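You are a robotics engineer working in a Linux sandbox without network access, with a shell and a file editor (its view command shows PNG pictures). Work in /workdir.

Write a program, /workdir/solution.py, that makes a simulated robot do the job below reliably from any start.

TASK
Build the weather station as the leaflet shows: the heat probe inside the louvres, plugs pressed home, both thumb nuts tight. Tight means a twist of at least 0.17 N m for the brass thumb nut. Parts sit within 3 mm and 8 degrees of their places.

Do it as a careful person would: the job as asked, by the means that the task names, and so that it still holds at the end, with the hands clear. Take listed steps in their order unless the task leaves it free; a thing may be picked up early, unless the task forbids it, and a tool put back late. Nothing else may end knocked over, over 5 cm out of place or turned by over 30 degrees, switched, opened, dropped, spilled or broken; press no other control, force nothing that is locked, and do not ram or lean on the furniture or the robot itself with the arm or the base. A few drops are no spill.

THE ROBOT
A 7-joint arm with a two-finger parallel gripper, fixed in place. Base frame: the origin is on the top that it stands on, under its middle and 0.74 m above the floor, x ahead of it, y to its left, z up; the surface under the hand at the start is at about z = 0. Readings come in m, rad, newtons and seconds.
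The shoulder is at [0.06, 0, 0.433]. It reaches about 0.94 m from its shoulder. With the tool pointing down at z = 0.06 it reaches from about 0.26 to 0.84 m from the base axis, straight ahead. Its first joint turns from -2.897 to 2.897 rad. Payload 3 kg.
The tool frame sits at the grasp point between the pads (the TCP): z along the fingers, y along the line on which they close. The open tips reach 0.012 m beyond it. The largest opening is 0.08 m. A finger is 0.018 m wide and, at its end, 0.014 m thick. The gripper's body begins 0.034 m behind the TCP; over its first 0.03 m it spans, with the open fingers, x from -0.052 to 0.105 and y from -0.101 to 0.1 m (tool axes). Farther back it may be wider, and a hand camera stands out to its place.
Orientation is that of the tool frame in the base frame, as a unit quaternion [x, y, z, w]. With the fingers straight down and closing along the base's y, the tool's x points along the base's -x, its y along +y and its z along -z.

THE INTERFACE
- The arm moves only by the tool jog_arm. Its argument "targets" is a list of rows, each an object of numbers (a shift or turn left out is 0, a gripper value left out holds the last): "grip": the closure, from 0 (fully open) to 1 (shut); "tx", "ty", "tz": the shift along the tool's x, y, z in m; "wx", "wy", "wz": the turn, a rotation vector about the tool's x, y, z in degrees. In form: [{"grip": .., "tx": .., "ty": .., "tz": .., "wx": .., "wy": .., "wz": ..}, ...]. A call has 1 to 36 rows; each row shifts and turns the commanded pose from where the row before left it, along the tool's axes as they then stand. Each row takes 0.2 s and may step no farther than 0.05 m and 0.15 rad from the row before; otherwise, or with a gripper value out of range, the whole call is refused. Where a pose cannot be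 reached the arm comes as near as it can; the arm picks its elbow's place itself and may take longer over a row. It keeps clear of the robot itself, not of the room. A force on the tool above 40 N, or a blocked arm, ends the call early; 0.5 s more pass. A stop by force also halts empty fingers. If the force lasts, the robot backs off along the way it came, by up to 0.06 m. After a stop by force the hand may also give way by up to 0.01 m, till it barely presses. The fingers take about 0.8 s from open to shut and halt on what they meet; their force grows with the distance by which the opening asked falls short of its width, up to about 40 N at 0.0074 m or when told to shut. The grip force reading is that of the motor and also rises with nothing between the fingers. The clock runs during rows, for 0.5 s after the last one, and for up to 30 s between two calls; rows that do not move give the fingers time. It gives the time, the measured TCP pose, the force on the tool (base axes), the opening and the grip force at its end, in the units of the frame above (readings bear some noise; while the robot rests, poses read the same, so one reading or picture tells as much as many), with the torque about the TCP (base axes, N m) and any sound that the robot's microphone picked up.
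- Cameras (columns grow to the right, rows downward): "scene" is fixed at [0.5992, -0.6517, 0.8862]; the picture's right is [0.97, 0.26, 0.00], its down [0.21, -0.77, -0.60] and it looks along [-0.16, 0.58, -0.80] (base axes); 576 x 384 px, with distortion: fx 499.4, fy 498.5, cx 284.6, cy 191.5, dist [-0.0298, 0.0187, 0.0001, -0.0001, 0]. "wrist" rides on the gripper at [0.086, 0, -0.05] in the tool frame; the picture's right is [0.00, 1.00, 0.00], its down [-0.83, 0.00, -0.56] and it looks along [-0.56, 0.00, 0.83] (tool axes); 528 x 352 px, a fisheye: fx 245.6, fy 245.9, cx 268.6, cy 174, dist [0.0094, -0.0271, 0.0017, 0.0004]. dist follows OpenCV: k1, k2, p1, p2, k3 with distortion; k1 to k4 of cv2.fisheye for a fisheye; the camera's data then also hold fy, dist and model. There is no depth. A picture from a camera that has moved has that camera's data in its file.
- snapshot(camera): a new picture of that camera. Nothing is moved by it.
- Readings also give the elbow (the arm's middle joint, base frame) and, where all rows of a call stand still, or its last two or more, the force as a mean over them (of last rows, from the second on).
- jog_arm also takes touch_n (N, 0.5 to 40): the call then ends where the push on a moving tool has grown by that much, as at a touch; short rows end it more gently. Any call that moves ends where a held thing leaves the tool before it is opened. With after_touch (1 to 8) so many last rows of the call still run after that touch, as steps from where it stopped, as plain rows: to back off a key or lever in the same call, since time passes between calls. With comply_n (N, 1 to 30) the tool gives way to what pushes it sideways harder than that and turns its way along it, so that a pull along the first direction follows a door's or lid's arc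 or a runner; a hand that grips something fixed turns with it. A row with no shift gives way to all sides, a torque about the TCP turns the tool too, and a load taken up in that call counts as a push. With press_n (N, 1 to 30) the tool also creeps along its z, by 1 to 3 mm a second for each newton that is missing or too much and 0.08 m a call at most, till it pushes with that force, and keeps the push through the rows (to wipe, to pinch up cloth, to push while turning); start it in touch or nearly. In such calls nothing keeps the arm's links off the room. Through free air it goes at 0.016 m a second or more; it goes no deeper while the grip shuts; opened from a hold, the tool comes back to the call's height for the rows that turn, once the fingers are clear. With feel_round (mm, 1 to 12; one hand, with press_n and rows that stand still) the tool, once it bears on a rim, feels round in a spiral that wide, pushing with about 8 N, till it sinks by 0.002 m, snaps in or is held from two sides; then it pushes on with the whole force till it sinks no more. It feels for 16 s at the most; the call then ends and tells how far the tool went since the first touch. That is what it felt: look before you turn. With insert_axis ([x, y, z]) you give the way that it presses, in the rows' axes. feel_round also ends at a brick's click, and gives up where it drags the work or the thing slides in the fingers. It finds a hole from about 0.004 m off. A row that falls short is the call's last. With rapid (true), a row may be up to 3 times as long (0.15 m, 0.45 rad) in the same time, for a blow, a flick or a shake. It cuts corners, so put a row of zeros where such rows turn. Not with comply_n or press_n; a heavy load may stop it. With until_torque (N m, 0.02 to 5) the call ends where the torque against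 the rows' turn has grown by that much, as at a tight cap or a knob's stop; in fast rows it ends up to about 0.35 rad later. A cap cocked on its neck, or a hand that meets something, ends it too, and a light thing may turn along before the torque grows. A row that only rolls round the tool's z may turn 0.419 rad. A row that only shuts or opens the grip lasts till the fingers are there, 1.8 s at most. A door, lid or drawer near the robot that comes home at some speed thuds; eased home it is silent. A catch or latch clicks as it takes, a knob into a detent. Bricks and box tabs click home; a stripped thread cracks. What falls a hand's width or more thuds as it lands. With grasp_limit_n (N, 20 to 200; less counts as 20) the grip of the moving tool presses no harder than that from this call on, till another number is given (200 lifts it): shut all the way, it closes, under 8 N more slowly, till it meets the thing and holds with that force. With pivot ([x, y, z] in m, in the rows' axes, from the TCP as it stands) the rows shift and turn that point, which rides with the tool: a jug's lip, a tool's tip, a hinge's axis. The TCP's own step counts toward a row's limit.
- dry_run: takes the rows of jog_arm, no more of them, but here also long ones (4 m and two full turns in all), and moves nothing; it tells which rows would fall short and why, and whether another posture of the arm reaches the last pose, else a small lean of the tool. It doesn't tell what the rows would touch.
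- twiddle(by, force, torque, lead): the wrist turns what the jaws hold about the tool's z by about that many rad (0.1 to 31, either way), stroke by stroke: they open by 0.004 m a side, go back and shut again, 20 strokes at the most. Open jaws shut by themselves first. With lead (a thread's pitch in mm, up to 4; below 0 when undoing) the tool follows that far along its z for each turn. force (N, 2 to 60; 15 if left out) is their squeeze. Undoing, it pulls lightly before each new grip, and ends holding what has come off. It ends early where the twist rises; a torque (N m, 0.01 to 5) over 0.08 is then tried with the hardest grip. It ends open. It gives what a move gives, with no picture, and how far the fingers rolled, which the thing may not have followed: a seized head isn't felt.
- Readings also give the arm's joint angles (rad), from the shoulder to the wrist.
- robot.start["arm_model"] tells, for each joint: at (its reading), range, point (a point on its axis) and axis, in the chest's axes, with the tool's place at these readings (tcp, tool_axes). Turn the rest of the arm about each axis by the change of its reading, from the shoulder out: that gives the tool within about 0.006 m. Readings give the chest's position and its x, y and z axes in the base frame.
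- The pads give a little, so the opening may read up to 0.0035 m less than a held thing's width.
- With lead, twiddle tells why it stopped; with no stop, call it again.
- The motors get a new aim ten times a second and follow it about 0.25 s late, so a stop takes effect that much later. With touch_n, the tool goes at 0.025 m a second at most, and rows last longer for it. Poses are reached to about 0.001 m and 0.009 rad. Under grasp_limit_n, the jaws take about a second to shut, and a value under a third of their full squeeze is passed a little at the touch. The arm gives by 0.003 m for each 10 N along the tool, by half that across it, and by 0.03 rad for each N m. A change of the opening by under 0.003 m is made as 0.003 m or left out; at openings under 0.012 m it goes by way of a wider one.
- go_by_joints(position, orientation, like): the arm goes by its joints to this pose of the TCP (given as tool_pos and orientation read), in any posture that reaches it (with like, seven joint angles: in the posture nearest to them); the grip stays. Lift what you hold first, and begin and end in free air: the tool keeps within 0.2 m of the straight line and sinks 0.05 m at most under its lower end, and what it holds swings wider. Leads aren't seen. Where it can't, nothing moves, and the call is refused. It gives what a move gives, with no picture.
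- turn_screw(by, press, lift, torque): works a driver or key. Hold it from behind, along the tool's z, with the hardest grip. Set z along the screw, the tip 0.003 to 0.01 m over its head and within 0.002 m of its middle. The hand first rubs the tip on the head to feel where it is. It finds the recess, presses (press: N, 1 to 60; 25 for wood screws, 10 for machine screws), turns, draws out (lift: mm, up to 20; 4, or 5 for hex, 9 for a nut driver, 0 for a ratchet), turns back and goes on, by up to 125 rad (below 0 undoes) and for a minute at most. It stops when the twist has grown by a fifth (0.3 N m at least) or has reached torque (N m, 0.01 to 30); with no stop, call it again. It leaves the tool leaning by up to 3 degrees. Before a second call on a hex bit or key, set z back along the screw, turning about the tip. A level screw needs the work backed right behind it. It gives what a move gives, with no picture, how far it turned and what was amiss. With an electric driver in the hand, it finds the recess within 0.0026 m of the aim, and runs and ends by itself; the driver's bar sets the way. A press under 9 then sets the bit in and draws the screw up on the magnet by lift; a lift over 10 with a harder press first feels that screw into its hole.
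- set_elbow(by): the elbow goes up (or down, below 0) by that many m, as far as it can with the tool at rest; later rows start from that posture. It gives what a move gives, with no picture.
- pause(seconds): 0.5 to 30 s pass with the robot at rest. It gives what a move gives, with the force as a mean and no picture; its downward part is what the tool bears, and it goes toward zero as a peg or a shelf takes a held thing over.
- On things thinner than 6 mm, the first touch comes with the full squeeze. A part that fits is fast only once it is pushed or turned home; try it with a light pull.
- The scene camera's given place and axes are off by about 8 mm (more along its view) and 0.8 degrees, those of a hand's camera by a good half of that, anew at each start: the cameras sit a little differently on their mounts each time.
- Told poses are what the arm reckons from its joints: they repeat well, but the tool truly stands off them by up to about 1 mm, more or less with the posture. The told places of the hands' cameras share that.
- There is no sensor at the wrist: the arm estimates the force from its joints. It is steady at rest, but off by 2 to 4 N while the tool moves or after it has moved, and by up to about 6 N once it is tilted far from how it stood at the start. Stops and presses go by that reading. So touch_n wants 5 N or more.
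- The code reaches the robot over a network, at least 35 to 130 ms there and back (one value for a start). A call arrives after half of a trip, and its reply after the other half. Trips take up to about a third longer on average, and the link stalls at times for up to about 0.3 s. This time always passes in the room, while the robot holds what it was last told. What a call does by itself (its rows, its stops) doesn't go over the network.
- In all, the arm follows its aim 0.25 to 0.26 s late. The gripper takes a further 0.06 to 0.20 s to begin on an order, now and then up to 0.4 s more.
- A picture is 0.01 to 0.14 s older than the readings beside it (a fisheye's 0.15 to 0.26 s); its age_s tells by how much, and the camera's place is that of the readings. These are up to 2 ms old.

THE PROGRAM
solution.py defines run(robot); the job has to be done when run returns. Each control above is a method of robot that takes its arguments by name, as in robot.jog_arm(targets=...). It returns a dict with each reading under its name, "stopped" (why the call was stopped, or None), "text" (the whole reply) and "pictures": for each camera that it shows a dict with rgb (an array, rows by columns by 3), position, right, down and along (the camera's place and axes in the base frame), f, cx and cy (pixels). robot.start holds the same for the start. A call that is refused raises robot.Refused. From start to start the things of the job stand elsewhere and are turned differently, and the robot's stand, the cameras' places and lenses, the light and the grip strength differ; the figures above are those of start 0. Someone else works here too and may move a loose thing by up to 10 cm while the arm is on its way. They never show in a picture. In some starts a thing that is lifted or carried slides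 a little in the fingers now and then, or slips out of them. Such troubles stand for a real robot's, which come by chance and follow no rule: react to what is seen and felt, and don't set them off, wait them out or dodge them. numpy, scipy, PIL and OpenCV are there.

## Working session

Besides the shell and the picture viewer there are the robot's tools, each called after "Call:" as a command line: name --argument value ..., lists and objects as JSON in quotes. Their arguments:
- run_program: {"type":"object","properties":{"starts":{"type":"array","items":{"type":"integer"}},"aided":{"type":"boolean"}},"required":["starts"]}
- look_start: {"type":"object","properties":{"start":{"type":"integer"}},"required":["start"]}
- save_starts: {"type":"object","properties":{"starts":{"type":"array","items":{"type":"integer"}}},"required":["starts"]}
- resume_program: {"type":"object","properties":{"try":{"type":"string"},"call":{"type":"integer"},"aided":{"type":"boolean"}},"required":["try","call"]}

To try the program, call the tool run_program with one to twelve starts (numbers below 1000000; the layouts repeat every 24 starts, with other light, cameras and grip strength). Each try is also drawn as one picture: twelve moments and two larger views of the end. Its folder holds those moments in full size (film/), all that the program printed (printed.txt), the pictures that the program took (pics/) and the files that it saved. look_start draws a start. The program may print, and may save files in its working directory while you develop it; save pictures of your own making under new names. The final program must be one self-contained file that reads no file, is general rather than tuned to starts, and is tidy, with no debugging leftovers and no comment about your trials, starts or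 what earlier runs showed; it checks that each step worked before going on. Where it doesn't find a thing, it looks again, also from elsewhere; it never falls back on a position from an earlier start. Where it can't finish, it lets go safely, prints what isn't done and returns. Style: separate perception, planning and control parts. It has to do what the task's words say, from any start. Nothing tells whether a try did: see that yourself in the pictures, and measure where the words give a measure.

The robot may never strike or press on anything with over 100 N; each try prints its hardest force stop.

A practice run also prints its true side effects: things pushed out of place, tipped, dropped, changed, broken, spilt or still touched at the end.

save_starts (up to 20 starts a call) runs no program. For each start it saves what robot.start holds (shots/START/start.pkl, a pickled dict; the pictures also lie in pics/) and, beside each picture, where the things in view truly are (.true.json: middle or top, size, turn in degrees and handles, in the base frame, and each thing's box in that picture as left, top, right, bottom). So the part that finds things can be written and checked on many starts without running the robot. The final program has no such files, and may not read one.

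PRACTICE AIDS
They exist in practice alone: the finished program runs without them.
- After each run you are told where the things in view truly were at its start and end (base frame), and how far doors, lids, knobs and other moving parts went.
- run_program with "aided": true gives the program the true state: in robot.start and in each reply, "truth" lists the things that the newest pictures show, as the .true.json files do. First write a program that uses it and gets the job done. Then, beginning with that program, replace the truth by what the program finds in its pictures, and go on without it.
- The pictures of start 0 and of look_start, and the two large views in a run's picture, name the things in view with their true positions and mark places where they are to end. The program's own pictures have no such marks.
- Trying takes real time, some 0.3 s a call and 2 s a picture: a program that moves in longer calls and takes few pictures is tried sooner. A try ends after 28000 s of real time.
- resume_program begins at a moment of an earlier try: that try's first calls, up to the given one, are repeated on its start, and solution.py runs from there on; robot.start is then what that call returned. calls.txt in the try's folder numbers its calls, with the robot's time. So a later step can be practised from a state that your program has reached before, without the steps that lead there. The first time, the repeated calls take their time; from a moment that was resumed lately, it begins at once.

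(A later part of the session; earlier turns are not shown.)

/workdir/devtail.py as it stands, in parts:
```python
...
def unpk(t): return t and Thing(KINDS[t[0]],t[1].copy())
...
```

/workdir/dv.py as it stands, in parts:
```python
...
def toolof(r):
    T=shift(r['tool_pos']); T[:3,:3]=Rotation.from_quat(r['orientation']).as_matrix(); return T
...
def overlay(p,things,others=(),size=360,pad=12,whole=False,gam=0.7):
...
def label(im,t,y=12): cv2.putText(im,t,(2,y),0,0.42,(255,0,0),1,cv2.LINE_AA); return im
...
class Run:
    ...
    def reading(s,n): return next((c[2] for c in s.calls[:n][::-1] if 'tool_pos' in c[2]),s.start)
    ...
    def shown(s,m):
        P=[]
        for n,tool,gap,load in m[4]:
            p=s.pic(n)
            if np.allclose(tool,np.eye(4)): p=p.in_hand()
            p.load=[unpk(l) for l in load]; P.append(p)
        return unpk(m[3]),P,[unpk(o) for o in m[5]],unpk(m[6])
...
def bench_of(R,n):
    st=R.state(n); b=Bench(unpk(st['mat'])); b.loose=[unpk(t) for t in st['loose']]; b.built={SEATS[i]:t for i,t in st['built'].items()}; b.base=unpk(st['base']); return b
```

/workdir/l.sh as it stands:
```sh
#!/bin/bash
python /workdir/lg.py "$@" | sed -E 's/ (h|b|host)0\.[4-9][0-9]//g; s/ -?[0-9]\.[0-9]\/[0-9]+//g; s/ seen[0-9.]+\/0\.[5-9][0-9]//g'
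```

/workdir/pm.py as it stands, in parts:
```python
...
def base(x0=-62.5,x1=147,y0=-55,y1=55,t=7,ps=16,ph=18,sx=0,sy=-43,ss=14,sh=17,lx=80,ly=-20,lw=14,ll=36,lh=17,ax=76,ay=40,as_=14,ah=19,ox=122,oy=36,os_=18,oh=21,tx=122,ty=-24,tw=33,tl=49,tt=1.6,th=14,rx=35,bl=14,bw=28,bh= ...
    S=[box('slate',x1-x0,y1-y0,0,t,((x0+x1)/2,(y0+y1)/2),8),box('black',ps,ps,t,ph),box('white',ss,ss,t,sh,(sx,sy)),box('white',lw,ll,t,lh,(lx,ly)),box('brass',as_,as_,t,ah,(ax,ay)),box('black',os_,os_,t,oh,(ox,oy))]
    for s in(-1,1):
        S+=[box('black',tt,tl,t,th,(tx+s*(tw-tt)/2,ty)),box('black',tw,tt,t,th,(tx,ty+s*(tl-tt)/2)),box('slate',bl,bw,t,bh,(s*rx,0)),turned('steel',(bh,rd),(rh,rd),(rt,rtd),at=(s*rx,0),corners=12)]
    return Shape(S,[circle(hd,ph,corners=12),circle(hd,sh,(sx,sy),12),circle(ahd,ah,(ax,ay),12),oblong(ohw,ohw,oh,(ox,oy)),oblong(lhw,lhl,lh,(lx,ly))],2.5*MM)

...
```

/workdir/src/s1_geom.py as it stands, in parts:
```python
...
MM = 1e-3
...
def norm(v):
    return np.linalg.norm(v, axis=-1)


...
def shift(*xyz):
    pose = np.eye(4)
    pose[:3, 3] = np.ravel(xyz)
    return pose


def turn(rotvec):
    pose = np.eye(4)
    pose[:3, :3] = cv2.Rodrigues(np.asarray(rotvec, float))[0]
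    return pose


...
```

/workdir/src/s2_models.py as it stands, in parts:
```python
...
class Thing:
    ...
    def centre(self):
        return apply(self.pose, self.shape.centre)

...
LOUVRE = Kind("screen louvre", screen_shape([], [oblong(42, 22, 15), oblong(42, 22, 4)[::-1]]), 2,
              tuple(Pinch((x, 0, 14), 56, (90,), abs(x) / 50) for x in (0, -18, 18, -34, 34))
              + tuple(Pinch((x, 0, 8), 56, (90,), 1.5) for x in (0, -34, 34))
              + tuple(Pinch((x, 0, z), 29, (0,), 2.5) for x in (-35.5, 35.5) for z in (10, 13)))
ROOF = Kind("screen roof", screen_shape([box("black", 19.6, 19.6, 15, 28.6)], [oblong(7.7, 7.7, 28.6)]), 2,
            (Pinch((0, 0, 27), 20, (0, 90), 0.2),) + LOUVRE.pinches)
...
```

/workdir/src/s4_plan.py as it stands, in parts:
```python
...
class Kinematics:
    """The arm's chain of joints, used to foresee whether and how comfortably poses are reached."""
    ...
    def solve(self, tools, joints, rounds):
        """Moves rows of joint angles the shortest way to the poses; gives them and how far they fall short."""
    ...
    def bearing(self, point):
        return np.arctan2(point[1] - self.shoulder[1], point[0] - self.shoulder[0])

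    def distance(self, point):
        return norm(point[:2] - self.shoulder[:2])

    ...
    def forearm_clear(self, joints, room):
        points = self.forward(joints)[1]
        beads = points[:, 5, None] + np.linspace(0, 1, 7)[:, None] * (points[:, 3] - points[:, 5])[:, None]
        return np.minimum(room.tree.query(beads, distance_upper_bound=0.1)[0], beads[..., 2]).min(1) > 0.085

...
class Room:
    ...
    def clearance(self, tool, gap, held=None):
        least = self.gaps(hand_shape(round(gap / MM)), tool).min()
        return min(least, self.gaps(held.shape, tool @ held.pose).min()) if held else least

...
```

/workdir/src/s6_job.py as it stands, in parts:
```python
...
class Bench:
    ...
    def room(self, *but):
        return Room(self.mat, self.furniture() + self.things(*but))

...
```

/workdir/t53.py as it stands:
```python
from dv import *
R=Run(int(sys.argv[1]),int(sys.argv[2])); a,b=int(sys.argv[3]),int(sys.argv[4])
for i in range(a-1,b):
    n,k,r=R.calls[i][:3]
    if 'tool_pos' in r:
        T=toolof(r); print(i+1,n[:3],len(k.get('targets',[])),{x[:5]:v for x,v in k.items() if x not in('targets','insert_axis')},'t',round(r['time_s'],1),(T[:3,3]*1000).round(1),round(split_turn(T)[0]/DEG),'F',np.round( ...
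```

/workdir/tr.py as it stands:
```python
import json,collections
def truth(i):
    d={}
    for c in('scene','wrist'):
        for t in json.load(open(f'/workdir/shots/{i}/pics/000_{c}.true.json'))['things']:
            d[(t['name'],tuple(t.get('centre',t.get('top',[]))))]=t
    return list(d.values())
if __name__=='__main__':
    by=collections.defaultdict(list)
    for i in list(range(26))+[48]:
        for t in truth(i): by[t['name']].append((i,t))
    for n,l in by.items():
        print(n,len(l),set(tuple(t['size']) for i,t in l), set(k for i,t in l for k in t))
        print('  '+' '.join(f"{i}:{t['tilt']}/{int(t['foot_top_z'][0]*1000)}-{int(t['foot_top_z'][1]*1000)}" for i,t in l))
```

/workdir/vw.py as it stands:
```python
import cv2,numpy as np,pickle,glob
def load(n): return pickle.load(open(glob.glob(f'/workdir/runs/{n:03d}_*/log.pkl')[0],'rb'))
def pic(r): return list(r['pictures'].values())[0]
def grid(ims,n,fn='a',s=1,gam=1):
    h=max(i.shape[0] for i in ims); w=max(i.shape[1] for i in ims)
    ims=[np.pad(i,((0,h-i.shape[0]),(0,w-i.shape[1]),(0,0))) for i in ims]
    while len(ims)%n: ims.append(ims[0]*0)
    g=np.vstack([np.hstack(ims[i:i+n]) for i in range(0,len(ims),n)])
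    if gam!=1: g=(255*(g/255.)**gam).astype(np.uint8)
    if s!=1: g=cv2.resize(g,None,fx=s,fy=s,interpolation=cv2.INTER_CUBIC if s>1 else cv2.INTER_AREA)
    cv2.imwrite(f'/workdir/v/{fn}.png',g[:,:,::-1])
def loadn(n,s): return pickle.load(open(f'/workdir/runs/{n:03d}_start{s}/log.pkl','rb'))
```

```bash
cd /workdir && cat src/s4_plan.py
```

```text
# ======================================================================================
# Planning
# ======================================================================================

DOWN = np.diag([-1.0, 1, -1, 1])
PAD_MIDDLE, FINGERTIP = 2.5 * MM, 12 * MM
FAR = 20 * MM
RELEASE = 7 * MM
SLIDE_COST = 1 / (40 * MM)


class Setback(Exception):
    """A step has not worked; the job may try it again."""


def lean_of(tool):
    return np.pi - tilt_of(tool)


def split_turn(tool):
    """The tool's heading if it pointed straight down, and the least turn that leans it from there."""
    lean = turn_onto(-Z, tool[:3, 2])
    return heading_of(inverse(lean) @ tool @ DOWN), rotvec_of(lean)


def even_steps(poses, length, angle):
    """The way through the poses, without the first one, in steps no longer than these."""
    steps = []
    for a, b in zip(poses, poses[1:]):
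        count = int(max(norm(b[:3, 3] - a[:3, 3]) / length, angle_between(a, b) / angle)) + 1
        steps += [blend(a, b, (k + 1) / count) for k in range(count)]
    return steps


class Kinematics:
    """The arm's chain of joints, used to foresee whether and how comfortably poses are reached."""

    def __init__(self, start):
        model, chest = start["arm_model"], np.array(start["chest position"])
        self.zero, self.limits = np.array(model["at"]), np.array(model["range"]).T
        self.points, self.axes = np.array(model["point"]) + chest, unit(model["axis"])
        self.tool = shift(model["tcp"] + chest)
        self.tool[:3, :3] = Rotation.from_matrix(np.transpose(model["tool_axes"])).as_matrix()
        self.shoulder = self.points[0]
        self.twists = np.zeros((7, 4, 4))
        self.twists[:, :3, :3] = np.cross(np.eye(3), self.axes[:, None])
        self.twists[:, :3, 3] = np.cross(self.points, self.axes)

    def forward(self, joints):
        """For rows of joint angles: the tool's pose, and a point on each joint's axis and its direction."""
        angles = (joints - self.zero)[..., None, None]
        links = np.eye(4) + np.sin(angles) * self.twists + (1 - np.cos(angles)) * (self.twists @ self.twists)
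        for joint in range(1, 7):
            links[:, joint] = links[:, joint - 1] @ links[:, joint]
        turned_points, axes = (np.einsum("njab,jb->nja", links[..., :3, :3], rows) for rows in (self.points, self.axes))
        return links[:, 6] @ self.tool, turned_points + links[..., :3, 3], axes

    def solve(self, tools, joints, rounds):
        """Moves rows of joint angles the shortest way to the poses; gives them and how far they fall short."""
        for _ in range(rounds):
            poses, points, axes = self.forward(joints)
            turns = Rotation.from_matrix(tools[:, :3, :3] @ poses[:, :3, :3].transpose(0, 2, 1)).as_rotvec()
            errors = np.hstack([tools[:, :3, 3] - poses[:, :3, 3], 0.3 * turns])
            if norm(errors).max() < 0.3 * MM:
                break
            rates = np.concatenate([np.cross(axes, poses[:, None, :3, 3] - points), 0.3 * axes], 2)
            steps = (rates @ np.linalg.solve(rates.transpose(0, 2, 1) @ rates + 5e-4 * np.eye(6), errors[..., None]))[..., 0]
            steps *= 0.3 / np.maximum(np.abs(steps).max(1, keepdims=True), 0.3)
            joints = np.clip(joints + steps, self.limits[0] + 0.06, self.limits[1] - 0.06)
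        return joints, norm(errors)

    def bearing(self, point):
        return np.arctan2(point[1] - self.shoulder[1], point[0] - self.shoulder[0])

    def distance(self, point):
        return norm(point[:2] - self.shoulder[:2])

    def roll(self, tool, joints=None):
        """How far the wrist is wound in this pose: with these joint angles, or else within the last joint's range."""
        about = self.limits[:, 6].mean() if joints is None else joints[6] + joints[4] * np.cos(joints[5])
        return about + wrap(self.bearing(tool[:3, 3]) - split_turn(tool)[0] - about)

    def strains(self, tools, room):
        """For each pose how awkward it is to reach; infinite if it is out of reach."""
        seeds = [[self.bearing(tool[:3, 3]), 0.4, 0, 2.2, 0, 0.6, self.roll(tool)] for tool in tools]
        joints, short = self.solve(np.array(tools), np.array(seeds), 50)
        margins = np.minimum(joints - self.limits[0], self.limits[1] - joints)
        stretch = np.exp((0.55 - joints[:, 3]) / 0.15)
        strain = 2 * (np.exp(-margins / 0.14).sum(1) + stretch) + 0.1 * (joints[:, 2] ** 2 + joints[:, 4] ** 2)
        return np.where((short < MM) & self.forearm_clear(joints, room), strain + 0.02 * joints[:, 6] ** 2, np.inf)

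    def forearm_clear(self, joints, room):
        points = self.forward(joints)[1]
        beads = points[:, 5, None] + np.linspace(0, 1, 7)[:, None] * (points[:, 3] - points[:, 5])[:, None]
        return np.minimum(room.tree.query(beads, distance_upper_bound=0.1)[0], beads[..., 2]).min(1) > 0.085

    def follows(self, tools, joints, room):
        """Whether the arm can pass through these poses from this posture."""
        postures = [joints[None]]
        for tool in tools:
            joints, short = self.solve(tool[None], postures[-1], 25)
            if short[0] > MM:
                return False
            postures.append(joints)
        return self.forearm_clear(np.vstack(postures)[len(postures) // 4:], room).all()


class Room:
    """The things that the hand and its load have to keep clear of."""

    def __init__(self, mat, things):
        self.mat = mat
        self.points = np.vstack([apply(thing.pose, thing.shape.cloud) for thing in things])
        self.tree = cKDTree(self.points)
        self.columns = np.float32(self.points.T.copy())

    def gaps(self, shape, pose):
        """How far each solid of a shape in this pose is from the things and the ground, up to FAR."""
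        def within(columns, corners):
            low, high = np.float32(corners.min(0) - FAR), np.float32(corners.max(0) + FAR)
            for axis in (2, 1, 0):
                columns = columns.compress((columns[axis] > low[axis]) & (columns[axis] < high[axis]), 1)
            return columns

        back, on_mat = np.float32(inverse(pose)), inverse(self.mat.pose) @ pose
        near = within(back[:3, :3] @ self.columns + back[:3, 3:], shape.corners)
        most = min(WALL_Y - apply(on_mat, shape.corners)[:, 1].max(), FAR)
        return np.array([min(solid.distance(within(near, solid.corners).T).min(initial=most) if near.size else most,
                             heights_over_ground(apply(on_mat, solid.corners), 3 * MM).min())
                         for solid in shape.solids])

    def clearance(self, tool, gap, held=None):
        least = self.gaps(hand_shape(round(gap / MM)), tool).min()
        return min(least, self.gaps(held.shape, tool @ held.pose).min()) if held else least

    def crowding(self, tool, gap, way, margin=0.8 * MM):
        """What it costs to bring the hand to this pose from that way; infinite if it cannot keep the margin."""
        hand, gaps = hand_shape(round(gap / MM)), FAR
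        for back in (0, 10, 25, 50):
            gaps = np.minimum(gaps, self.gaps(hand, shift(way * back * MM) @ tool))
            if gaps.min() < margin:
                return np.inf
        return 1.5 * np.exp(-gaps[:6].min() / (2 * MM)) + 3 * np.exp(-gaps[6:].min() / (4 * MM))

    def shortfall(self, tool, gap, height):
        """How far over this pose the hand has to halt when it comes down from that height."""
        while height > 0:
            free = self.clearance(shift(Z * height) @ tool, gap) - 3.5 * MM
            if free < 0.7 * MM:
                break
            height -= free
        return max(height, 0)

    def free_spots(self, kinematics):
        """Places on the mat and in front of it, the roomiest and handiest first."""
        spots = apply(self.mat.pose, [(x, y, MAT_TOP * (y > -0.2)) for x in np.arange(-0.27, 0.28, 0.03)
                                      for y in (-0.29, -0.26, -0.23, -0.1, -0.07, -0.04, 0, 0.04, 0.08)])
        space = cKDTree(self.points[:, :2]).query(spots[:, :2])[0]
        return spots[np.argsort(0.3 * np.abs(norm(spots[:, :2] - kinematics.shoulder[:2]) - 0.48) - np.minimum(space, 0.13))]


@dataclass(frozen=True, eq=False)
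class Grasp:
    """The tool's pose in a part's frame, and the part's width between the pads.  In a rough grasp the part may swivel."""
    tool: np.ndarray
    width: float
    cost: float
    rough: bool = False


@dataclass(frozen=True, eq=False)
class Take:
    """A way to take a part, how far the fingers open for it, and the seat that it is bound for, if any."""
    part: Thing
    grasp: Grasp
    opening: float
    cost: float
    seat: Seat = None

    @property
    def tool(self):
        return self.part.pose @ self.grasp.tool


def fit_in_hand(kind, tool, width):
    """What it costs that a part held in this way comes close to the hand; infinite if it meets more than the pads."""
    cloud = apply(inverse(tool), kind.shape.cloud)
    gaps = np.min([[solid.distance(cloud).min() for solid in hand_shape(width + spare).solids[:10]] for spare in (1.4, 12)], 0)
    return np.exp(-gaps[2:].min() / (3 * MM)) if gaps[:2].min() > 0.3 * MM and gaps[2:].min() > 2 * MM else np.inf


@lru_cache(maxsize=None)
def grasps_of(kind):
    """All proper ways to hold a part.  From the side it may also be held by the fingertips, as it must be when it lies."""
    grasps, fits = [], {}
    for pinch in kind.pinches:
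        for heading, flip, pitch in itertools.product(pinch.headings, (-90, 90), pinch.pitches):
            for back in (0, 3.5, 7) if abs(pitch) > 40 else (0,):
                tool = (shift(np.array(pinch.point) * MM) @ turn(X * pinch.slope * DEG) @ turn(Z * (heading + flip) * DEG)
                        @ turn(Y * pitch * DEG) @ DOWN @ shift(0, 0, -PAD_MIDDLE - back * MM))
                alike = pinch, pitch, back, (heading + flip) % (360 if any(pinch.point[:2]) else 360 // kind.symmetry)
                if alike not in fits:
                    fits[alike] = fit_in_hand(kind, tool, pinch.width)
                grasps.append(Grasp(tool, pinch.width * MM, pinch.cost + back / 10 + fits[alike]))
    return [grasp for grasp in grasps if grasp.cost < np.inf]


def rough_grasps(part):
    """Ways to pinch a part anyhow, just to get it out of a cramped spot."""
    grasps, offsets = [], (0, -30, 30) if part.shape.radius > 50 * MM else (0,)
    for offset, heading, roll, pitch, back in itertools.product(offsets, range(0, 360, 20), (-20, 0, 20), (-20, 0, 20, 40), (6, 10)):
        tool = (inverse(part.pose) @ shift(apply(part.pose, part.kind.middle + X * offset * MM))
                @ turn(Z * (heading_of(part.pose) + heading * DEG)) @ turn(X * roll * DEG) @ turn(Y * pitch * DEG)
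                @ DOWN @ shift(0, 0, -back * MM))
        x, y, z = apply(inverse(tool), part.shape.cloud).T
        between = y[(np.abs(x) < 10 * MM) & (z < FINGERTIP + MM)]
        low, high = between.min(initial=0), between.max(initial=0)
        tool, width = tool @ shift(0, (low + high) / 2, 0), int((high - low) / MM) + 1
        if 5 < width < 68:
            grasps.append(Grasp(tool, width * MM, width / 8 + back / 8 + fit_in_hand(part.kind, tool, width), True))
    return [grasp for grasp in grasps if grasp.cost < np.inf]


def centred(held, grasp):
    """Where a part comes to lie between the pads when they shut."""
    axis, pinch = held.pose[:3, :3] @ grasp.tool[:3, 1], apply(held.pose @ grasp.tool, Z * PAD_MIDDLE)
    return held.at(shift(pinch * [1, 0, 1]) @ turn_onto(axis, Y) @ shift(-pinch) @ held.pose)


def lean_cost(tool):
    """A leaning tool is worse than an upright one, above all with the camera on its low side."""
    return 0.3 * (lean_of(tool) / (30 * DEG)) ** 2 + 2.5 * min(tool[2, 0], 0) ** 2


def pose_costs(pairs, rate, room, kinematics):
    """For pairs of a tool pose and a gap: their rating plus the arm's effort.  Equal pairs are worked out once."""
    keys = [np.int32(np.round(np.r_[tool.ravel(), gap] * 2000 + 0.123)).tobytes() for tool, gap in pairs]
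    unique = {key: pair for key, pair in zip(keys, pairs) if lean_of(pair[0]) < 92 * DEG}
    costs = {key: rate(*pair) for key, pair in unique.items()}
    free = [key for key in unique if costs[key] < np.inf]
    for key, strain in zip(free, kinematics.strains([unique[key][0] for key in free], room) if free else ()):
        costs[key] += strain + lean_cost(unique[key][0])
    return np.array([costs.get(key, np.inf) for key in keys])


def plan_takes(part, room, kinematics, rough=False):
    """The ways in which the part can be taken where it lies."""
    grasps, takes = rough_grasps(part) if rough else grasps_of(part.kind), []
    for spare, extra in ((12 * MM, 0), (6 * MM, 0.4)):
        costs = pose_costs([(part.pose @ grasp.tool, grasp.width + spare) for grasp in grasps],
                           lambda tool, gap: room.crowding(tool, gap, -tool[:3, 2]), room, kinematics)
        takes += [Take(part, grasp, grasp.width + spare, grasp.cost + cost + extra)
                  for grasp, cost in zip(grasps, costs) if cost < np.inf]
    return takes


def seating_costs(seat, pairs, room, kinematics, margin=0.8 * MM):
    """For pairs of a tool pose and a gap, what it costs to let a part go there.  Louvres may slide down the rods."""
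    def rate(tool, gap):
        if seat.kind is not LOUVRE:
            return room.crowding(tool, gap, Z, margin)
        height = room.shortfall(tool, gap, (seat.entry + 25) * MM)
        return height * SLIDE_COST if height < (seat.entry - 22) * MM - 4 * margin else np.inf

    return pose_costs(pairs, rate, room, kinematics)


def plan_transfers(takes, seat, goals, room, kinematics):
    """Those takes after which the part can be brought into one of the goal poses, with the cost of that added."""
    pairs = [(goal @ take.grasp.tool, take.grasp.width + RELEASE) for take in takes for goal in goals]
    costs = seating_costs(seat, pairs, room, kinematics).reshape(-1, len(goals)).min(1)
    return [replace(take, cost=take.cost + cost, seat=seat) for take, cost in zip(takes, costs) if cost < np.inf]


def least_transfer_cost(seat, goals, room, kinematics):
    """What a transfer to this seat would cost if the part stood upright in a handy place."""
    takes = [Take(None, grasp, 0, grasp.cost + lean_cost(grasp.tool)) for grasp in grasps_of(seat.kind)]
    return min((take.cost for take in plan_transfers(takes, seat, goals, room, kinematics)), default=0)


def layings(held, gap):
    """Costs and tool poses for letting a held part go over the origin: low, and so that it comes to lie well upright."""
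    options, (starts, finals) = [], held.kind.topples
    for pitch in range(-40, 91, 10):
        tool = turn(Y * pitch * DEG) @ DOWN
        part = held.at(tool @ held.pose)
        foot = apply(part.pose, part.shape.corners)[:, 2].min()
        fall = max(foot + 4 * MM - apply(tool, hand_shape(round(gap / MM)).corners)[:, 2].min(), 1.5 * MM)
        ends = finals[starts @ part.pose[2, :3] > np.cos(12 * DEG)]
        tilt, swing = np.arccos(ends[:, 2]).mean(), np.arccos(0.999 * ends @ part.pose[2, :3]).mean()
        cost = (4 * tilt + swing) / (30 * DEG) + fall / (5 * MM) + lean_cost(tool)
        options.append((cost, shift(*-part.centre[:2], fall - foot) @ tool))
    return options


def plan_tumbles(takes):
    """The takes, with the cost of laying the part down well added."""
    def least_cost(take):
        return min(cost for cost, _ in layings(take.part.at(inverse(take.grasp.tool)), take.grasp.width + RELEASE))

    return [replace(take, cost=take.cost + least_cost(take)) for take in takes]


def plan_set_downs(held, gap, room, kinematics):
    """Tool poses for laying the held part on a free spot, best first.  Should it topple, its top is to be within reach."""
    def at_top(tool):
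        part = held.at(tool @ held.pose)
        return shift(part.centre + Z * 15 * MM) @ turn(Z * np.arctan2(*part.pose[1::-1, 2])) @ turn(Y * 30 * DEG) @ DOWN

    def costs_of(tools):
        return pose_costs([(tool, gap) for tool in tools], lambda tool, gap: room.crowding(tool, gap, Z), room, kinematics)

    options = [(cost, turn(Z * heading * DEG) @ tool) for cost, tool in layings(held, gap) for heading in range(0, 360, 30)]
    for spot in room.free_spots(kinematics)[:30:3]:
        tools = [shift(spot) @ tool for _, tool in options]
        costs = [cost for cost, _ in options] + costs_of(tools) + np.minimum(costs_of(map(at_top, tools)), 3)
        yield from (tools[k] for k in np.argsort(costs)[:4] if costs[k] < np.inf)


def plan_presses(part, room, kinematics):
    """Tool poses in which the shut fingers bear on the top of a part that stands in its socket, best first."""
    heights = np.arange(0, 0.1, 0.5 * MM)
    top = heights[part.shape.distance(heights[:, None] * Z) < 0].max()
    tools = [part.pose @ shift(Z * top) @ turn(Z * heading * DEG) @ turn(Y * pitch * DEG) @ DOWN @ shift(-Z * FINGERTIP)
             for heading in range(0, 360, 30) for pitch in (-12, 0, 12, 25)]
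    costs = pose_costs([(tool, 0) for tool in tools], lambda tool, gap: room.crowding(tool, gap, Z), room, kinematics)
    return [tools[k] for k in np.argsort(costs) if costs[k] < np.inf]


def plan_way_out(tool, gap, held, room):
    """The direction in which the hand best gets clear: straight up, or else back along itself."""
    def space(way):
        return sum(min(room.clearance(shift(way * back * MM) @ tool, gap, held), 2 * MM) for back in range(4, 45, 8))

    ways = [Z, unit(Z - tool[:3, 2]), -tool[:3, 2]]
    return ways[np.argmax([space(way) for way in ways] - np.array([0, 3, 4]) * MM)]


def plan_route(start, end, joints, gaps, held, room, kinematics):
    """Poses that lead from start to end with hand and load in the clear, or None.

    From the first of these poses on, the fingers may go from the first gap to the second.
    """
    def clear(poses, margin, gap=max(gaps)):
        return all(room.clearance(pose, gap, held) > margin for pose in even_steps(poses, 15 * MM, 0.15))

    def reachable(poses):
        return kinematics.follows(even_steps(poses, 50 * MM, 0.25), joints, room)

    def raised(tool, height, slant):
        distance = kinematics.distance(tool[:3, 3])
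        rise = max(height - tool[2, 3], 0)
        outward = np.clip(np.clip(distance, 0.22 + 0.08 * slant, 0.8 - 0.08 * slant) - distance, -slant * rise, slant * rise)
        return shift(turn(Z * kinematics.bearing(tool[:3, 3]))[:3, :3] @ [outward, 0, rise]) @ tool

    def swing(a, b):
        ends = [np.r_[kinematics.bearing(tool[:3, 3]), kinematics.distance(tool[:3, 3]), tool[2, 3],
                      kinematics.roll(tool, posture), split_turn(tool)[1]] for tool, posture in ((a, joints), (b, None))]
        return [shift(kinematics.shoulder * [1, 1, 0] + [distance * np.cos(bearing), distance * np.sin(bearing), z])
                @ turn(lean) @ turn(Z * (bearing - roll)) @ DOWN for bearing, distance, z, roll, *lean
                in np.linspace(*ends, 2 + int(np.abs(ends[1] - ends[0])[[0, 3]] @ [3, 1]))]

    margins = [min(room.clearance(pose, gap, held) - MM, 12 * MM) for pose, gap in zip((start, end), gaps)]
    if margins[1] < 0:
        return None
    if norm(end[:3, 3] - start[:3, 3]) < 0.12 and angle_between(start, end) < 0.7:
        if clear([start, end], max(min(margins), 0)) and reachable([start, end]):
            return [start, end]
    for slants, height in itertools.product(((1, 1), (2, 1), (1, 2), (2, 2)), np.arange(0.09, 0.42, 0.025)):
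        up, over = raised(start, height, slants[0]), raised(end, height, slants[1])
        if clear([start, up], min(margins[0], 3 * MM), gaps[0]) and clear([over, end], min(margins[1], 3 * MM), gaps[1]):
            way = swing(up, over)
            if clear(way, 15 * MM) and reachable([start] + way + [end]):
                return way + [end]
    return None


def viewpoint(camera, target, heading, dip, distance):
    """The tool pose from which the camera looks at the target along this heading, so steeply down."""
    along = np.array([np.cos(heading) * np.cos(dip), np.sin(heading) * np.cos(dip), -np.sin(dip)])
    right = np.array([-np.sin(heading), np.cos(heading), 0])
    eye = shift(target - along * distance)
    eye[:3, :3] = np.c_[right, np.cross(along, right), along]
    return eye @ inverse(camera.mount)


def plan_views(camera, target, swing, dip, distance, room, kinematics):
    """Free and reachable tool poses near the wanted view, best first.  The swing counts from the arm's bearing."""
    changes = np.array(list(itertools.product((0, -25, 25), (0, -12, 12, -24, 24, 36), (0, 0.04, 0.09, 0.16))))
    tools = [viewpoint(camera, target, kinematics.bearing(target) + (swing + more_swing) * DEG,
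                       (dip + more_dip) * DEG, distance + more) for more_swing, more_dip, more in changes]
    costs = kinematics.strains(tools, room) + np.abs(changes) @ [0.012, 0.015, 8]
    return (tools[k] for k in np.argsort(costs) if costs[k] < np.inf and room.clearance(tools[k], 0.08) > 18 * MM)
```

```bash
cd /workdir; ls runs/019_start113 | head; ./l.sh 19 113 -1 99 900 | sed -E 's/stopped stopped in row ([0-9]+): the force on the tool passed[^;]*;/F40r\1/g; s/ real ([0-9]+) cpu [0-9]+/ r\1/; s/ plan [0-9]+;//g; s/elbow[^;]*;//g; s/calib[^;]*;//'; grep " held " runs/019_start100/log.txt | awk '$1>900' | cut -d' ' -f1,4-6,7,9,11 | tr '\n' '|'; grep -A12 "===== 4" /tmp/p7.txt | cut -c1-150
```

```text
log.txt
pics
printed.txt
rec.pkl
solution.py
  find(radio module 0.68)
#25 49s == 0 smoke sniffer r597: take(c2.4 w19 l10 p10) P(0.7,-0.1,9.6) FEEL ~snap P(-1.4,1.9,0.6)
#51 129s == 1 heat probe r770: take(c2.0 w14 l40 p40) P(-0.2,0.4,4.9)(-0.1,0.3,0.6) ~snap
#84 196s == 2 logger board r906: take(c1.3 w52 l10 p10) P(-0.2,0.1,3.5)(-0.1,0.2,1.8) ~snap
#118 252s == 3 cell pack r1016: take(c4.1 w28 l20 p20) set down 0.53 0.94 20.00; search(cell p 1.04) search(cell p 1.03) !!it lay awkwardly #147
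    take(c3.1 w44 l50 p50) P(0.3,-0.1,3.4)(0.2,-0.2,-0.2) after0.64 
#176 379s == 4 radio module r1250: take(c5.9 w26 l40 p40) set down 0.98 1.89 40.00; search(radio  0.59) search(radio  0.70) !!it lay awkwardly #205
    take(c1.1 w26 l10 p10) P(-1.4,-0.6,4.8) FEEL ~snap P(-1.4,-0.3,-0.1)
#228 493s == 5 screen louvre r1475: take(c2.1 w56 l10 p10) P(0.3,0.1,94.9)(0.4,-0.1,58.2) after0.75 
#255 552s == 6 screen louvre r1593: take(c2.0 w56 l0 p0) h0.19 P(-0.8,-0.8,80.5)(-0.9,-1.0,34.4) after0.70 
#283 611s == 7 screen louvre r1696: take(c2.5 w56 l21 p20) P(0.2,0.1,64.2)(0.5,-0.0,33.6) after0.78 
#310 664s == 8 screen louvre r1802: take(c3.0 w56 l11 p10) !!there is no place to lay it #323
    !!there is no place to lay it #323
    !!the station was not found #323
    !!there is no place to lay it #323
    !!the station was not found #323
    !!there is no place to lay it #323
    !!the station was not found #323
    !!there is no place to lay it #323
    !!the station was not found #323
    !!there is no place to lay it #323
    !!the station was not found #323
    !!there is no place to lay it #323
    !!there is no place to lay it #323
    !!there is no place to lay it #323
    !!the station was not found #323
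    !!there is no place to lay it #323
    !!the station was not found #323
    !!there is no place to lay it #323
    !!the station was not found #323
    !!there is no place to lay it #323
    !!the station was not  ...(1053)
921 [0.38 0.3 0.33] [-0.4 -0.2 0.3|926 [0.38 0.28 0.35] [-0. -0.1 0.4|928 [0.27 0.31 0.33] [0.7 -5.6 -7.3|1045 [0.51 0.46 0.46] [-0.6 -0.2 0.6|1050 [0.44 0.39 0.32] [-0.1 -0.1 0.3|1052 [0.4 0.36 0.27] [0. -0. 0.1|1058 [0.35 0.36 0.36] [4.6 -2.8 -5.1|1061 [0.49 0.43 0.43] [0.1 0. 0.2|1091 [0.42 0.43 0.43] [1.8 -1.9 3.6|1096 [0.48 0.42 0.42] [-0.1 -0.1 0.|1098 [0.39 0.32 0.27] [0. -0. 0.1|1104 [0.43 0.34 0.35] [0.3 0. -0.9|1107 [0.37 0.3 0.22] [0. -0. -0.2|1113 [0.31 0.33 0.33] [-6.3 -3.3 1.7|1116 [0.37 0.31 0.36] [-0. -0. 0.1|1122 [0.38 0.34 0.34] [-0.1 -0.1 -0.3|1125 [0.37 0.34 0.36] [-0.3 -0.2 -0.5|1170 [0.39 0.42 0.4] [-1.4 -2.9 -4.|1175 [0.45 0.39 0.39] [0. -0. 0.1|1177 [0.38 0.26 0.25] [0.1 0. 0.1|1183 [0.43 0.38 0.38] [0.3 0.1 -1.|1186 [0.34 0.3 0.3] [-0. -0. -0.3|1192 [0.33 0.33 0.32] [-0.1 -0. -0.1|1195 [0.3 0.26 0.26] [-0.2 -0.1 0.1|1201 [0.32 0.3 0.32] [-0. -0. -0.4|1204 [0.29 0.36 0.36] [-4.9 -5.2 2.3|1210 [0.35 0.33 0.33] [0.1 0. -0.4|1213 [0.4 0.34 0.34] [-0.1 -0.1 -0.1|1259 [0.41 0.49 0.5] [-2.1 -2. 2.2|1263 [0.54 0.47 0.47] [0. -0. 0.|1265 [0.41 0.31 0.31] [0.1 0. 0.1|1271 [0.31 0.34 0.34] [-5.9 -4.3 1.3|1274 [0.4 0.4 0.42] [7.7 2.8 -9.3|80 123s ===== 4 radio module real 44 cpu 33
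80 123s plan 1
81 126s SETBACK there is no way to it
81 126s plan 1
82 127s SETBACK there is no way to it
82 127s SETBACK the station was not found
82 127s plan 1
83 128s SETBACK there is no way to it
83 128s SETBACK the station was not found
83 128s plan 1
84 129s SETBACK there is no way to it
84 129s SETBACK the station was not found
84 129s plan 1
```

```bash
cd /workdir; awk '$1>=310 && $1<=323' runs/019_start113/log.txt | head -12 | cut -c1-150; python t53.py 19 113 311 324 j; cat t45.py; tail -3 runs/019_start113/printed.txt | cut -c1-200
```

```text
310 664s base 0.59 [0.1 -0.6 1.4 -0.1 -0.2 0.1]
310 664s after 0.78 [0.1 -0.1 -0.1 -0.1 -0.1 -0.1] 
310 664s ===== 8 screen louvre real 1802 cpu 251
310 664s plan 20
314 676s take cost 2.97 w 56 open 68 lean 11 pitch 10 at [-18. 0. 14.]
314 676s seen 1.00 0.78 [1. -0.1 -2.2 -0.7 -0.7 -0.4] 
317 683s seen 0.88 0.83 [0. -0. -0.1 0.1 -0.2 0.1] 
321 688s shut 55.40
323 691s held [0.81 0.75 0.75] [0.1 0.2 -0.4 0.1 -0.1 -0.4]
323 691s SETBACK there is no place to lay it
323 691s SETBACK there is no place to lay it
323 691s SETBACK the station was not found
311 jog 19 {} t 673.2 [298.3 113.6 117.5] 45 F [ 0.  2. -0.] gap 68.0  [ 0.34  0.22  0.01  2.95 -0.47  0.18  0.04]
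313 jog 12 {} t 676.5 [270.8  42.9  68.9] 46 F [2. 2. 1.] gap 68.0  [ 0.61  0.55 -0.52  2.93 -0.97 -0.19  0.29]
315 jog 6 {'touch': 7.0} t 679.1 [267.7  41.7  49.9] 45 F [ 1.  2. -1.] gap 68.0  [ 0.73  0.69 -0.57  2.91 -0.88 -0.33  0.29]
316 jog 12 {'touch': 7.0} t 682.6 [264.5  38.6  22.3] 45 F [ 2.  2. -1.] gap 68.0  [ 0.55  0.76 -0.3   2.92 -0.35 -0.39 -0.15]
318 jog 2 {} t 684.4 [263.9  37.9  22.1] 44 F [ 1.  2. -2.] gap 68.0  [ 0.56  0.76 -0.3   2.92 -0.34 -0.37 -0.15]
319 jog 2 {} t 685.4 [264.   38.   22.2] 45 F [ 2.  2. -1.] gap 68.0  [ 0.55  0.76 -0.29  2.93 -0.31 -0.39 -0.18]
320 jog 2 {} t 686.4 [263.8  37.6  22.6] 44 F [ 2.  2. -1.] gap 68.0  [ 0.56  0.76 -0.29  2.93 -0.3  -0.38 -0.17]
321 jog 1 {} t 688.1 [263.8  37.5  22.4] 44 F [ 1.  2. -1.] gap 55.4  [ 0.55  0.76 -0.29  2.93 -0.3  -0.38 -0.18]
322 jog 10 {} t 690.7 [263.7  37.8  57.7] 44 F [ 2.  2. -1.] gap 55.4  [ 0.57  0.58 -0.33  3.01 -0.32 -0.28 -0.2 ]
import sys,runpy,dv,time,cProfile,pstats
from dv import *
orig=dv.plan_route; fails=[0]
def pr(start,end,joints,gaps,held,room,kin):
    t=time.time(); r=orig(start,end,joints,gaps,held,room,kin)
    if r is None or time.time()-t>1.5:
        print('ROUTE',r is not None,round(time.time()-t,1),'q',joints,'from',start[:3,3],start[:3,2],'to',end[:3,3],end[:3,2],'cl',round(room.clearance(start,gaps[0],held)/MM,1),round(room.clearance(end,gaps[1],held)/MM,1),kin.strains([end],room))
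        if r is None:
            fails[0]+=1; pickle.dump((start,end,joints,gaps,pk(held),room.points,pk(room.mat)),open(f'/tmp/route{sys.argv[1]}_{fails[0]}.pkl','wb'))
            if fails[0]>3: raise KeyboardInterrupt
    return r
dv.plan_route=pr
p=cProfile.Profile(); p.enable()
try: runpy.run_path('fake.py',run_name='__main__')
finally: p.disable(); p.dump_stats('/tmp/prof'+sys.argv[1])
Stopped, because there is no place to lay it.
Not done: screen louvre, screen louvre, screen roof, thumb nut, thumb nut, solar panel, stub aerial, cross arm, wind vane, cup wheel.Traceback (most recent call last):
  File "/workdir/t53.py", line 4, in <module>
    n,k,r=R.calls[i][:3]
          ~~~~~~~^^^
IndexError: list index out of range
```

```bash
cd /workdir && cat > t59.py <<'E'
from dv import *
R=Run(19,113); b=bench_of(R,320); kin=Kinematics(R.start); r=R.reading(323); T=toolof(r); q=np.array(r['joint angles'])
held=unpk([m for m in R.shows if m[2]=='held'][-1][3])
b.loose.remove(min(b.loose,key=lambda t:norm(t.centre-T[:3,3]))); room=b.room()
print(kin.limits, kin.distance(T[:3,3]), room.clearance(T,.0554,held)/MM,[(t.kind.name[7:],t.centre[:2]) for t in b.loose if t.kind in(LOUVRE,ROOF)],b.base.centre)
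out=turn(Z*kin.bearing(T[:3,3]))[:3,0]
for up in (0,10,20,40,70,100,150):
    o=[]
    for d in (0,10,20,40,60,100,150):
        P=shift((out*d+Z*up)*MM)@T; j,s=kin.solve(P[None],q[None],60); o.append(f"{s[0]/MM:4.1f} c{room.clearance(P,.0554,held)/MM:3.0f}{'' if kin.forearm_clear(j,room)[0] else 'F'}")
    print(up,' | '.join(o))
E
python t59.py; timeout 250 python t45.py 7 quick=0 blind=1 2>&1 | grep -E "ROUTE|plan|=====" | tail -7 | cut -c1-260
```

```text
[[-2.86 -1.73 -2.86  0.1  -2.86 -0.58 -3.65]
 [ 2.86  1.73  2.86  3.04  2.86  3.12  2.08]] 0.2071958011157562 20.0 [('roof', array([0.5 , 0.08])), ('louvre', array([0.18, 0.11]))] [ 0.43 -0.03  0.07]
0 18.2 c 20 |  5.2 c 18 |  0.0 c 10 |  0.1 c -6 |  0.0 c-22 |  0.0 c -7 |  0.1 c -4
10 30.8 c 20 | 17.6 c 20 |  3.9 c 13 |  0.1 c -3 |  0.0 c-18 |  0.0 c -7 |  0.1 c -3
20 42.6 c 20 | 29.2 c 20 | 15.3 c 17 |  0.2 c  1 |  0.0 c-14 |  0.0 c -7 |  0.1 c -4
40 62.0 c 20 | 49.3 c 20 | 35.7 c 20 |  6.4 c  9 |  0.0 c -3 |  0.1 c -2 |  0.3 c  8
70 99.2 c 20 | 83.3 c 20 | 67.4 c 20 | 34.5 c 20 |  0.3 c 11 |  0.1 c -2 |  0.0 c 17
100 118.0 c 20 | 104.2 c 20 | 89.7 c 20 | 56.3 c 20 | 19.2 c 20 |  0.0 c 13 |  0.1 c 17
150 128.0 c 20 | 112.3 c 20 | 96.7 c 20 | 63.5 c 20 | 29.2 c 20 |  0.1 c 20 |  0.0 c 20
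80 123s ===== 4 radio module real 38 cpu 39
80 123s plan 1
ROUTE False 3.0 q [ 0.25  0.62 -0.61  2.36 -1.75 -0.37 -1.51] from [ 0.48 -0.06  0.11] [ 0.17 -0.01 -0.98] to [ 0.55 -0.03  0.07] [ 0.17 -0.01 -0.98] cl 12.5 10.7 [0.34]
ROUTE False 3.1 q [ 0.25  0.62 -0.61  2.36 -1.75 -0.37 -1.51] from [ 0.48 -0.06  0.11] [ 0.17 -0.01 -0.98] to [ 0.55 -0.03  0.05] [ 0.17 -0.01 -0.98] cl 12.5 7.1 [0.35]
81 126s plan 1
ROUTE False 3.0 q [ 0.25  0.62 -0.61  2.36 -1.75 -0.37 -1.51] from [ 0.48 -0.06  0.11] [ 0.17 -0.01 -0.98] to [ 0.55 -0.03  0.07] [ 0.17 -0.01 -0.98] cl 12.5 10.7 [0.34]
ROUTE False 3.2 q [ 0.25  0.62 -0.61  2.36 -1.75 -0.37 -1.51] from [ 0.48 -0.06  0.11] [ 0.17 -0.01 -0.98] to [ 0.55 -0.03  0.05] [ 0.17 -0.01 -0.98] cl 12.5 7.1 [0.35]
```

```bash
cd /workdir; awk '$1>=905 && $1<=936 || $1>=964' runs/019_start105/log.txt | cut -c1-100 | grep -v "  s " | tr '\n' '|'; python - <<'E'
from dv import *
R=Run(19,105); ims=[]
for m in R.shows:
    if (905<m[1]<937 or 964<m[1]) and m[2] in('held','host'):
        t,P,o,h=R.shown(m)
        if m[2]=='held': ims.append(label(overlay(P[-1],[t],size=260,pad=10),f'{m[1]} {m[2]}'))
        else: ims.append(label(overlay(P[-1],[h],size=260,pad=5),f'{m[1]} {m[2]}'))
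grid(ims[:9]+ims[-6:],5)
E
```

```text
906 2165s take cost 0.30 w 16 open 28 lean -1 pitch 0 at [0. 0. 26.]|906 2165s seen 1.15 0.75 [0.6 0.2 -1.4 -0.4 0.8 -0.3] |909 2170s seen 1.16 0.73 [-0. 0.1 0. -0.2 0. 0.1] |913 2175s shut 14.60|915 2178s held [0.75 0.69 0.69] [1. 0.2 0. -0.4 -0. -0.5]|920 2188s held [0.62 0.56 0.57] [0.1 0. -0.1 -0.1 0.1 -0.1]|920 2188s base 0.57 [-1.3 1.3 1.8 -0.2 -0.4 -0.5]|920 2188s host 0.56 [0.2 -0. -1. 0.2 -0.3 0.]|922 2192s held [0.63 0.57 0.57] [-0. -0.1 0. 0. -0. 0.]|922 2192s base 0.60 [0.1 -0.2 -1.4 0. -0.2 0.1]|922 2192s host 0.50 [-0. 0. -0.4 -0.1 -1.1 0.2]|926 2199s poke [0.26 0.75 14.15] 0.26|926 2199s feel|928 2206s held [0.65 0.6 0.6] [0.1 -0. -0. 0.1 1. -0.3]|928 2206s base 0.57 [-0.3 -0. 0.2 -0. -0.1 -0.]|928 2206s host 0.33 [-0.4 -0.1 -0.2 0.1 0.2 -0.2]|928 2206s poke [5.38 -0.24 1.08] 0.17|931 2210s held [0.62 0.58 0.56] [0. -0.1 0. 0.2 0.1 0.3]|931 2210s base 0.61 [-0.1 -0. -0. 0.1 0.3 0.]|931 2210s host 0.27 [0. 0.4 0.1 -0.1 -0.1 0.3]|935 2217s poke [0.56 0.65 12.77] 0.07|935 2217s feel|964 2285s held [0.63 0.6 0.6] [0.1 -0.1 -0.1 0.3 0.6 0.4]|964 2285s base 0.58 [-0.4 0.1 0.3 0. -0.1 -0.1]|964 2285s host 0.29 [-0.7 -0.1 -1.1 -0.1 -0.6 -0.1]|964 2285s poke [6.23 0.1 1.93] 1.45|965 2288s SETBACK it did not go in|970 2300s held [0.73 0.7 0.7] [0.1 -0. -0.1 -0.1 -0.1 0.1]|970 2300s base 0.56 [2.1 -0.2 -0.6 -0. 0.8 0.3]|970 2300s host 0.66 [-0.3 -0.7 -0. -3.4 -0.3 -0.3]|972 2304s held [0.73 0.68 0.68] [0. -0. -0. -0. 0. 0.1]|972 2304s base 0.57 [0.1 0.1 0.1 0. -0. 0.]|972 2304s host 0.66 [-0.2 -0.9 0.3 -3.8 -0.5 -0.5]|976 2311s poke [-0.54 0.22 12.38] 0.46|976 2311s feel|978 2316s held [0.62 0.56 0.56] [-0. 0.1 -0. -0.2 0. 0.2]|978 2316s base 0.68 [0.3 0.1 -0.4 -0.1 -0. 0.1]|978 2316s host 0.70 [-0.1 -0.2 -0.3 -2.1 -0.3 -0.4]|978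 2316s poke [-1.4 -1.43 1.29] 1.15|979 2319s poke [-1.27 -1.6 1.4] 1.15|987 2329s base 0.62 [-0.4 -0.3 0.5 0.1 -0. -0.2]|987 2329s after 0.68 [0.2 -0.3 0. -0.1 0.1 -0.7] |989 2334s END real 6284 cpu 609|
```

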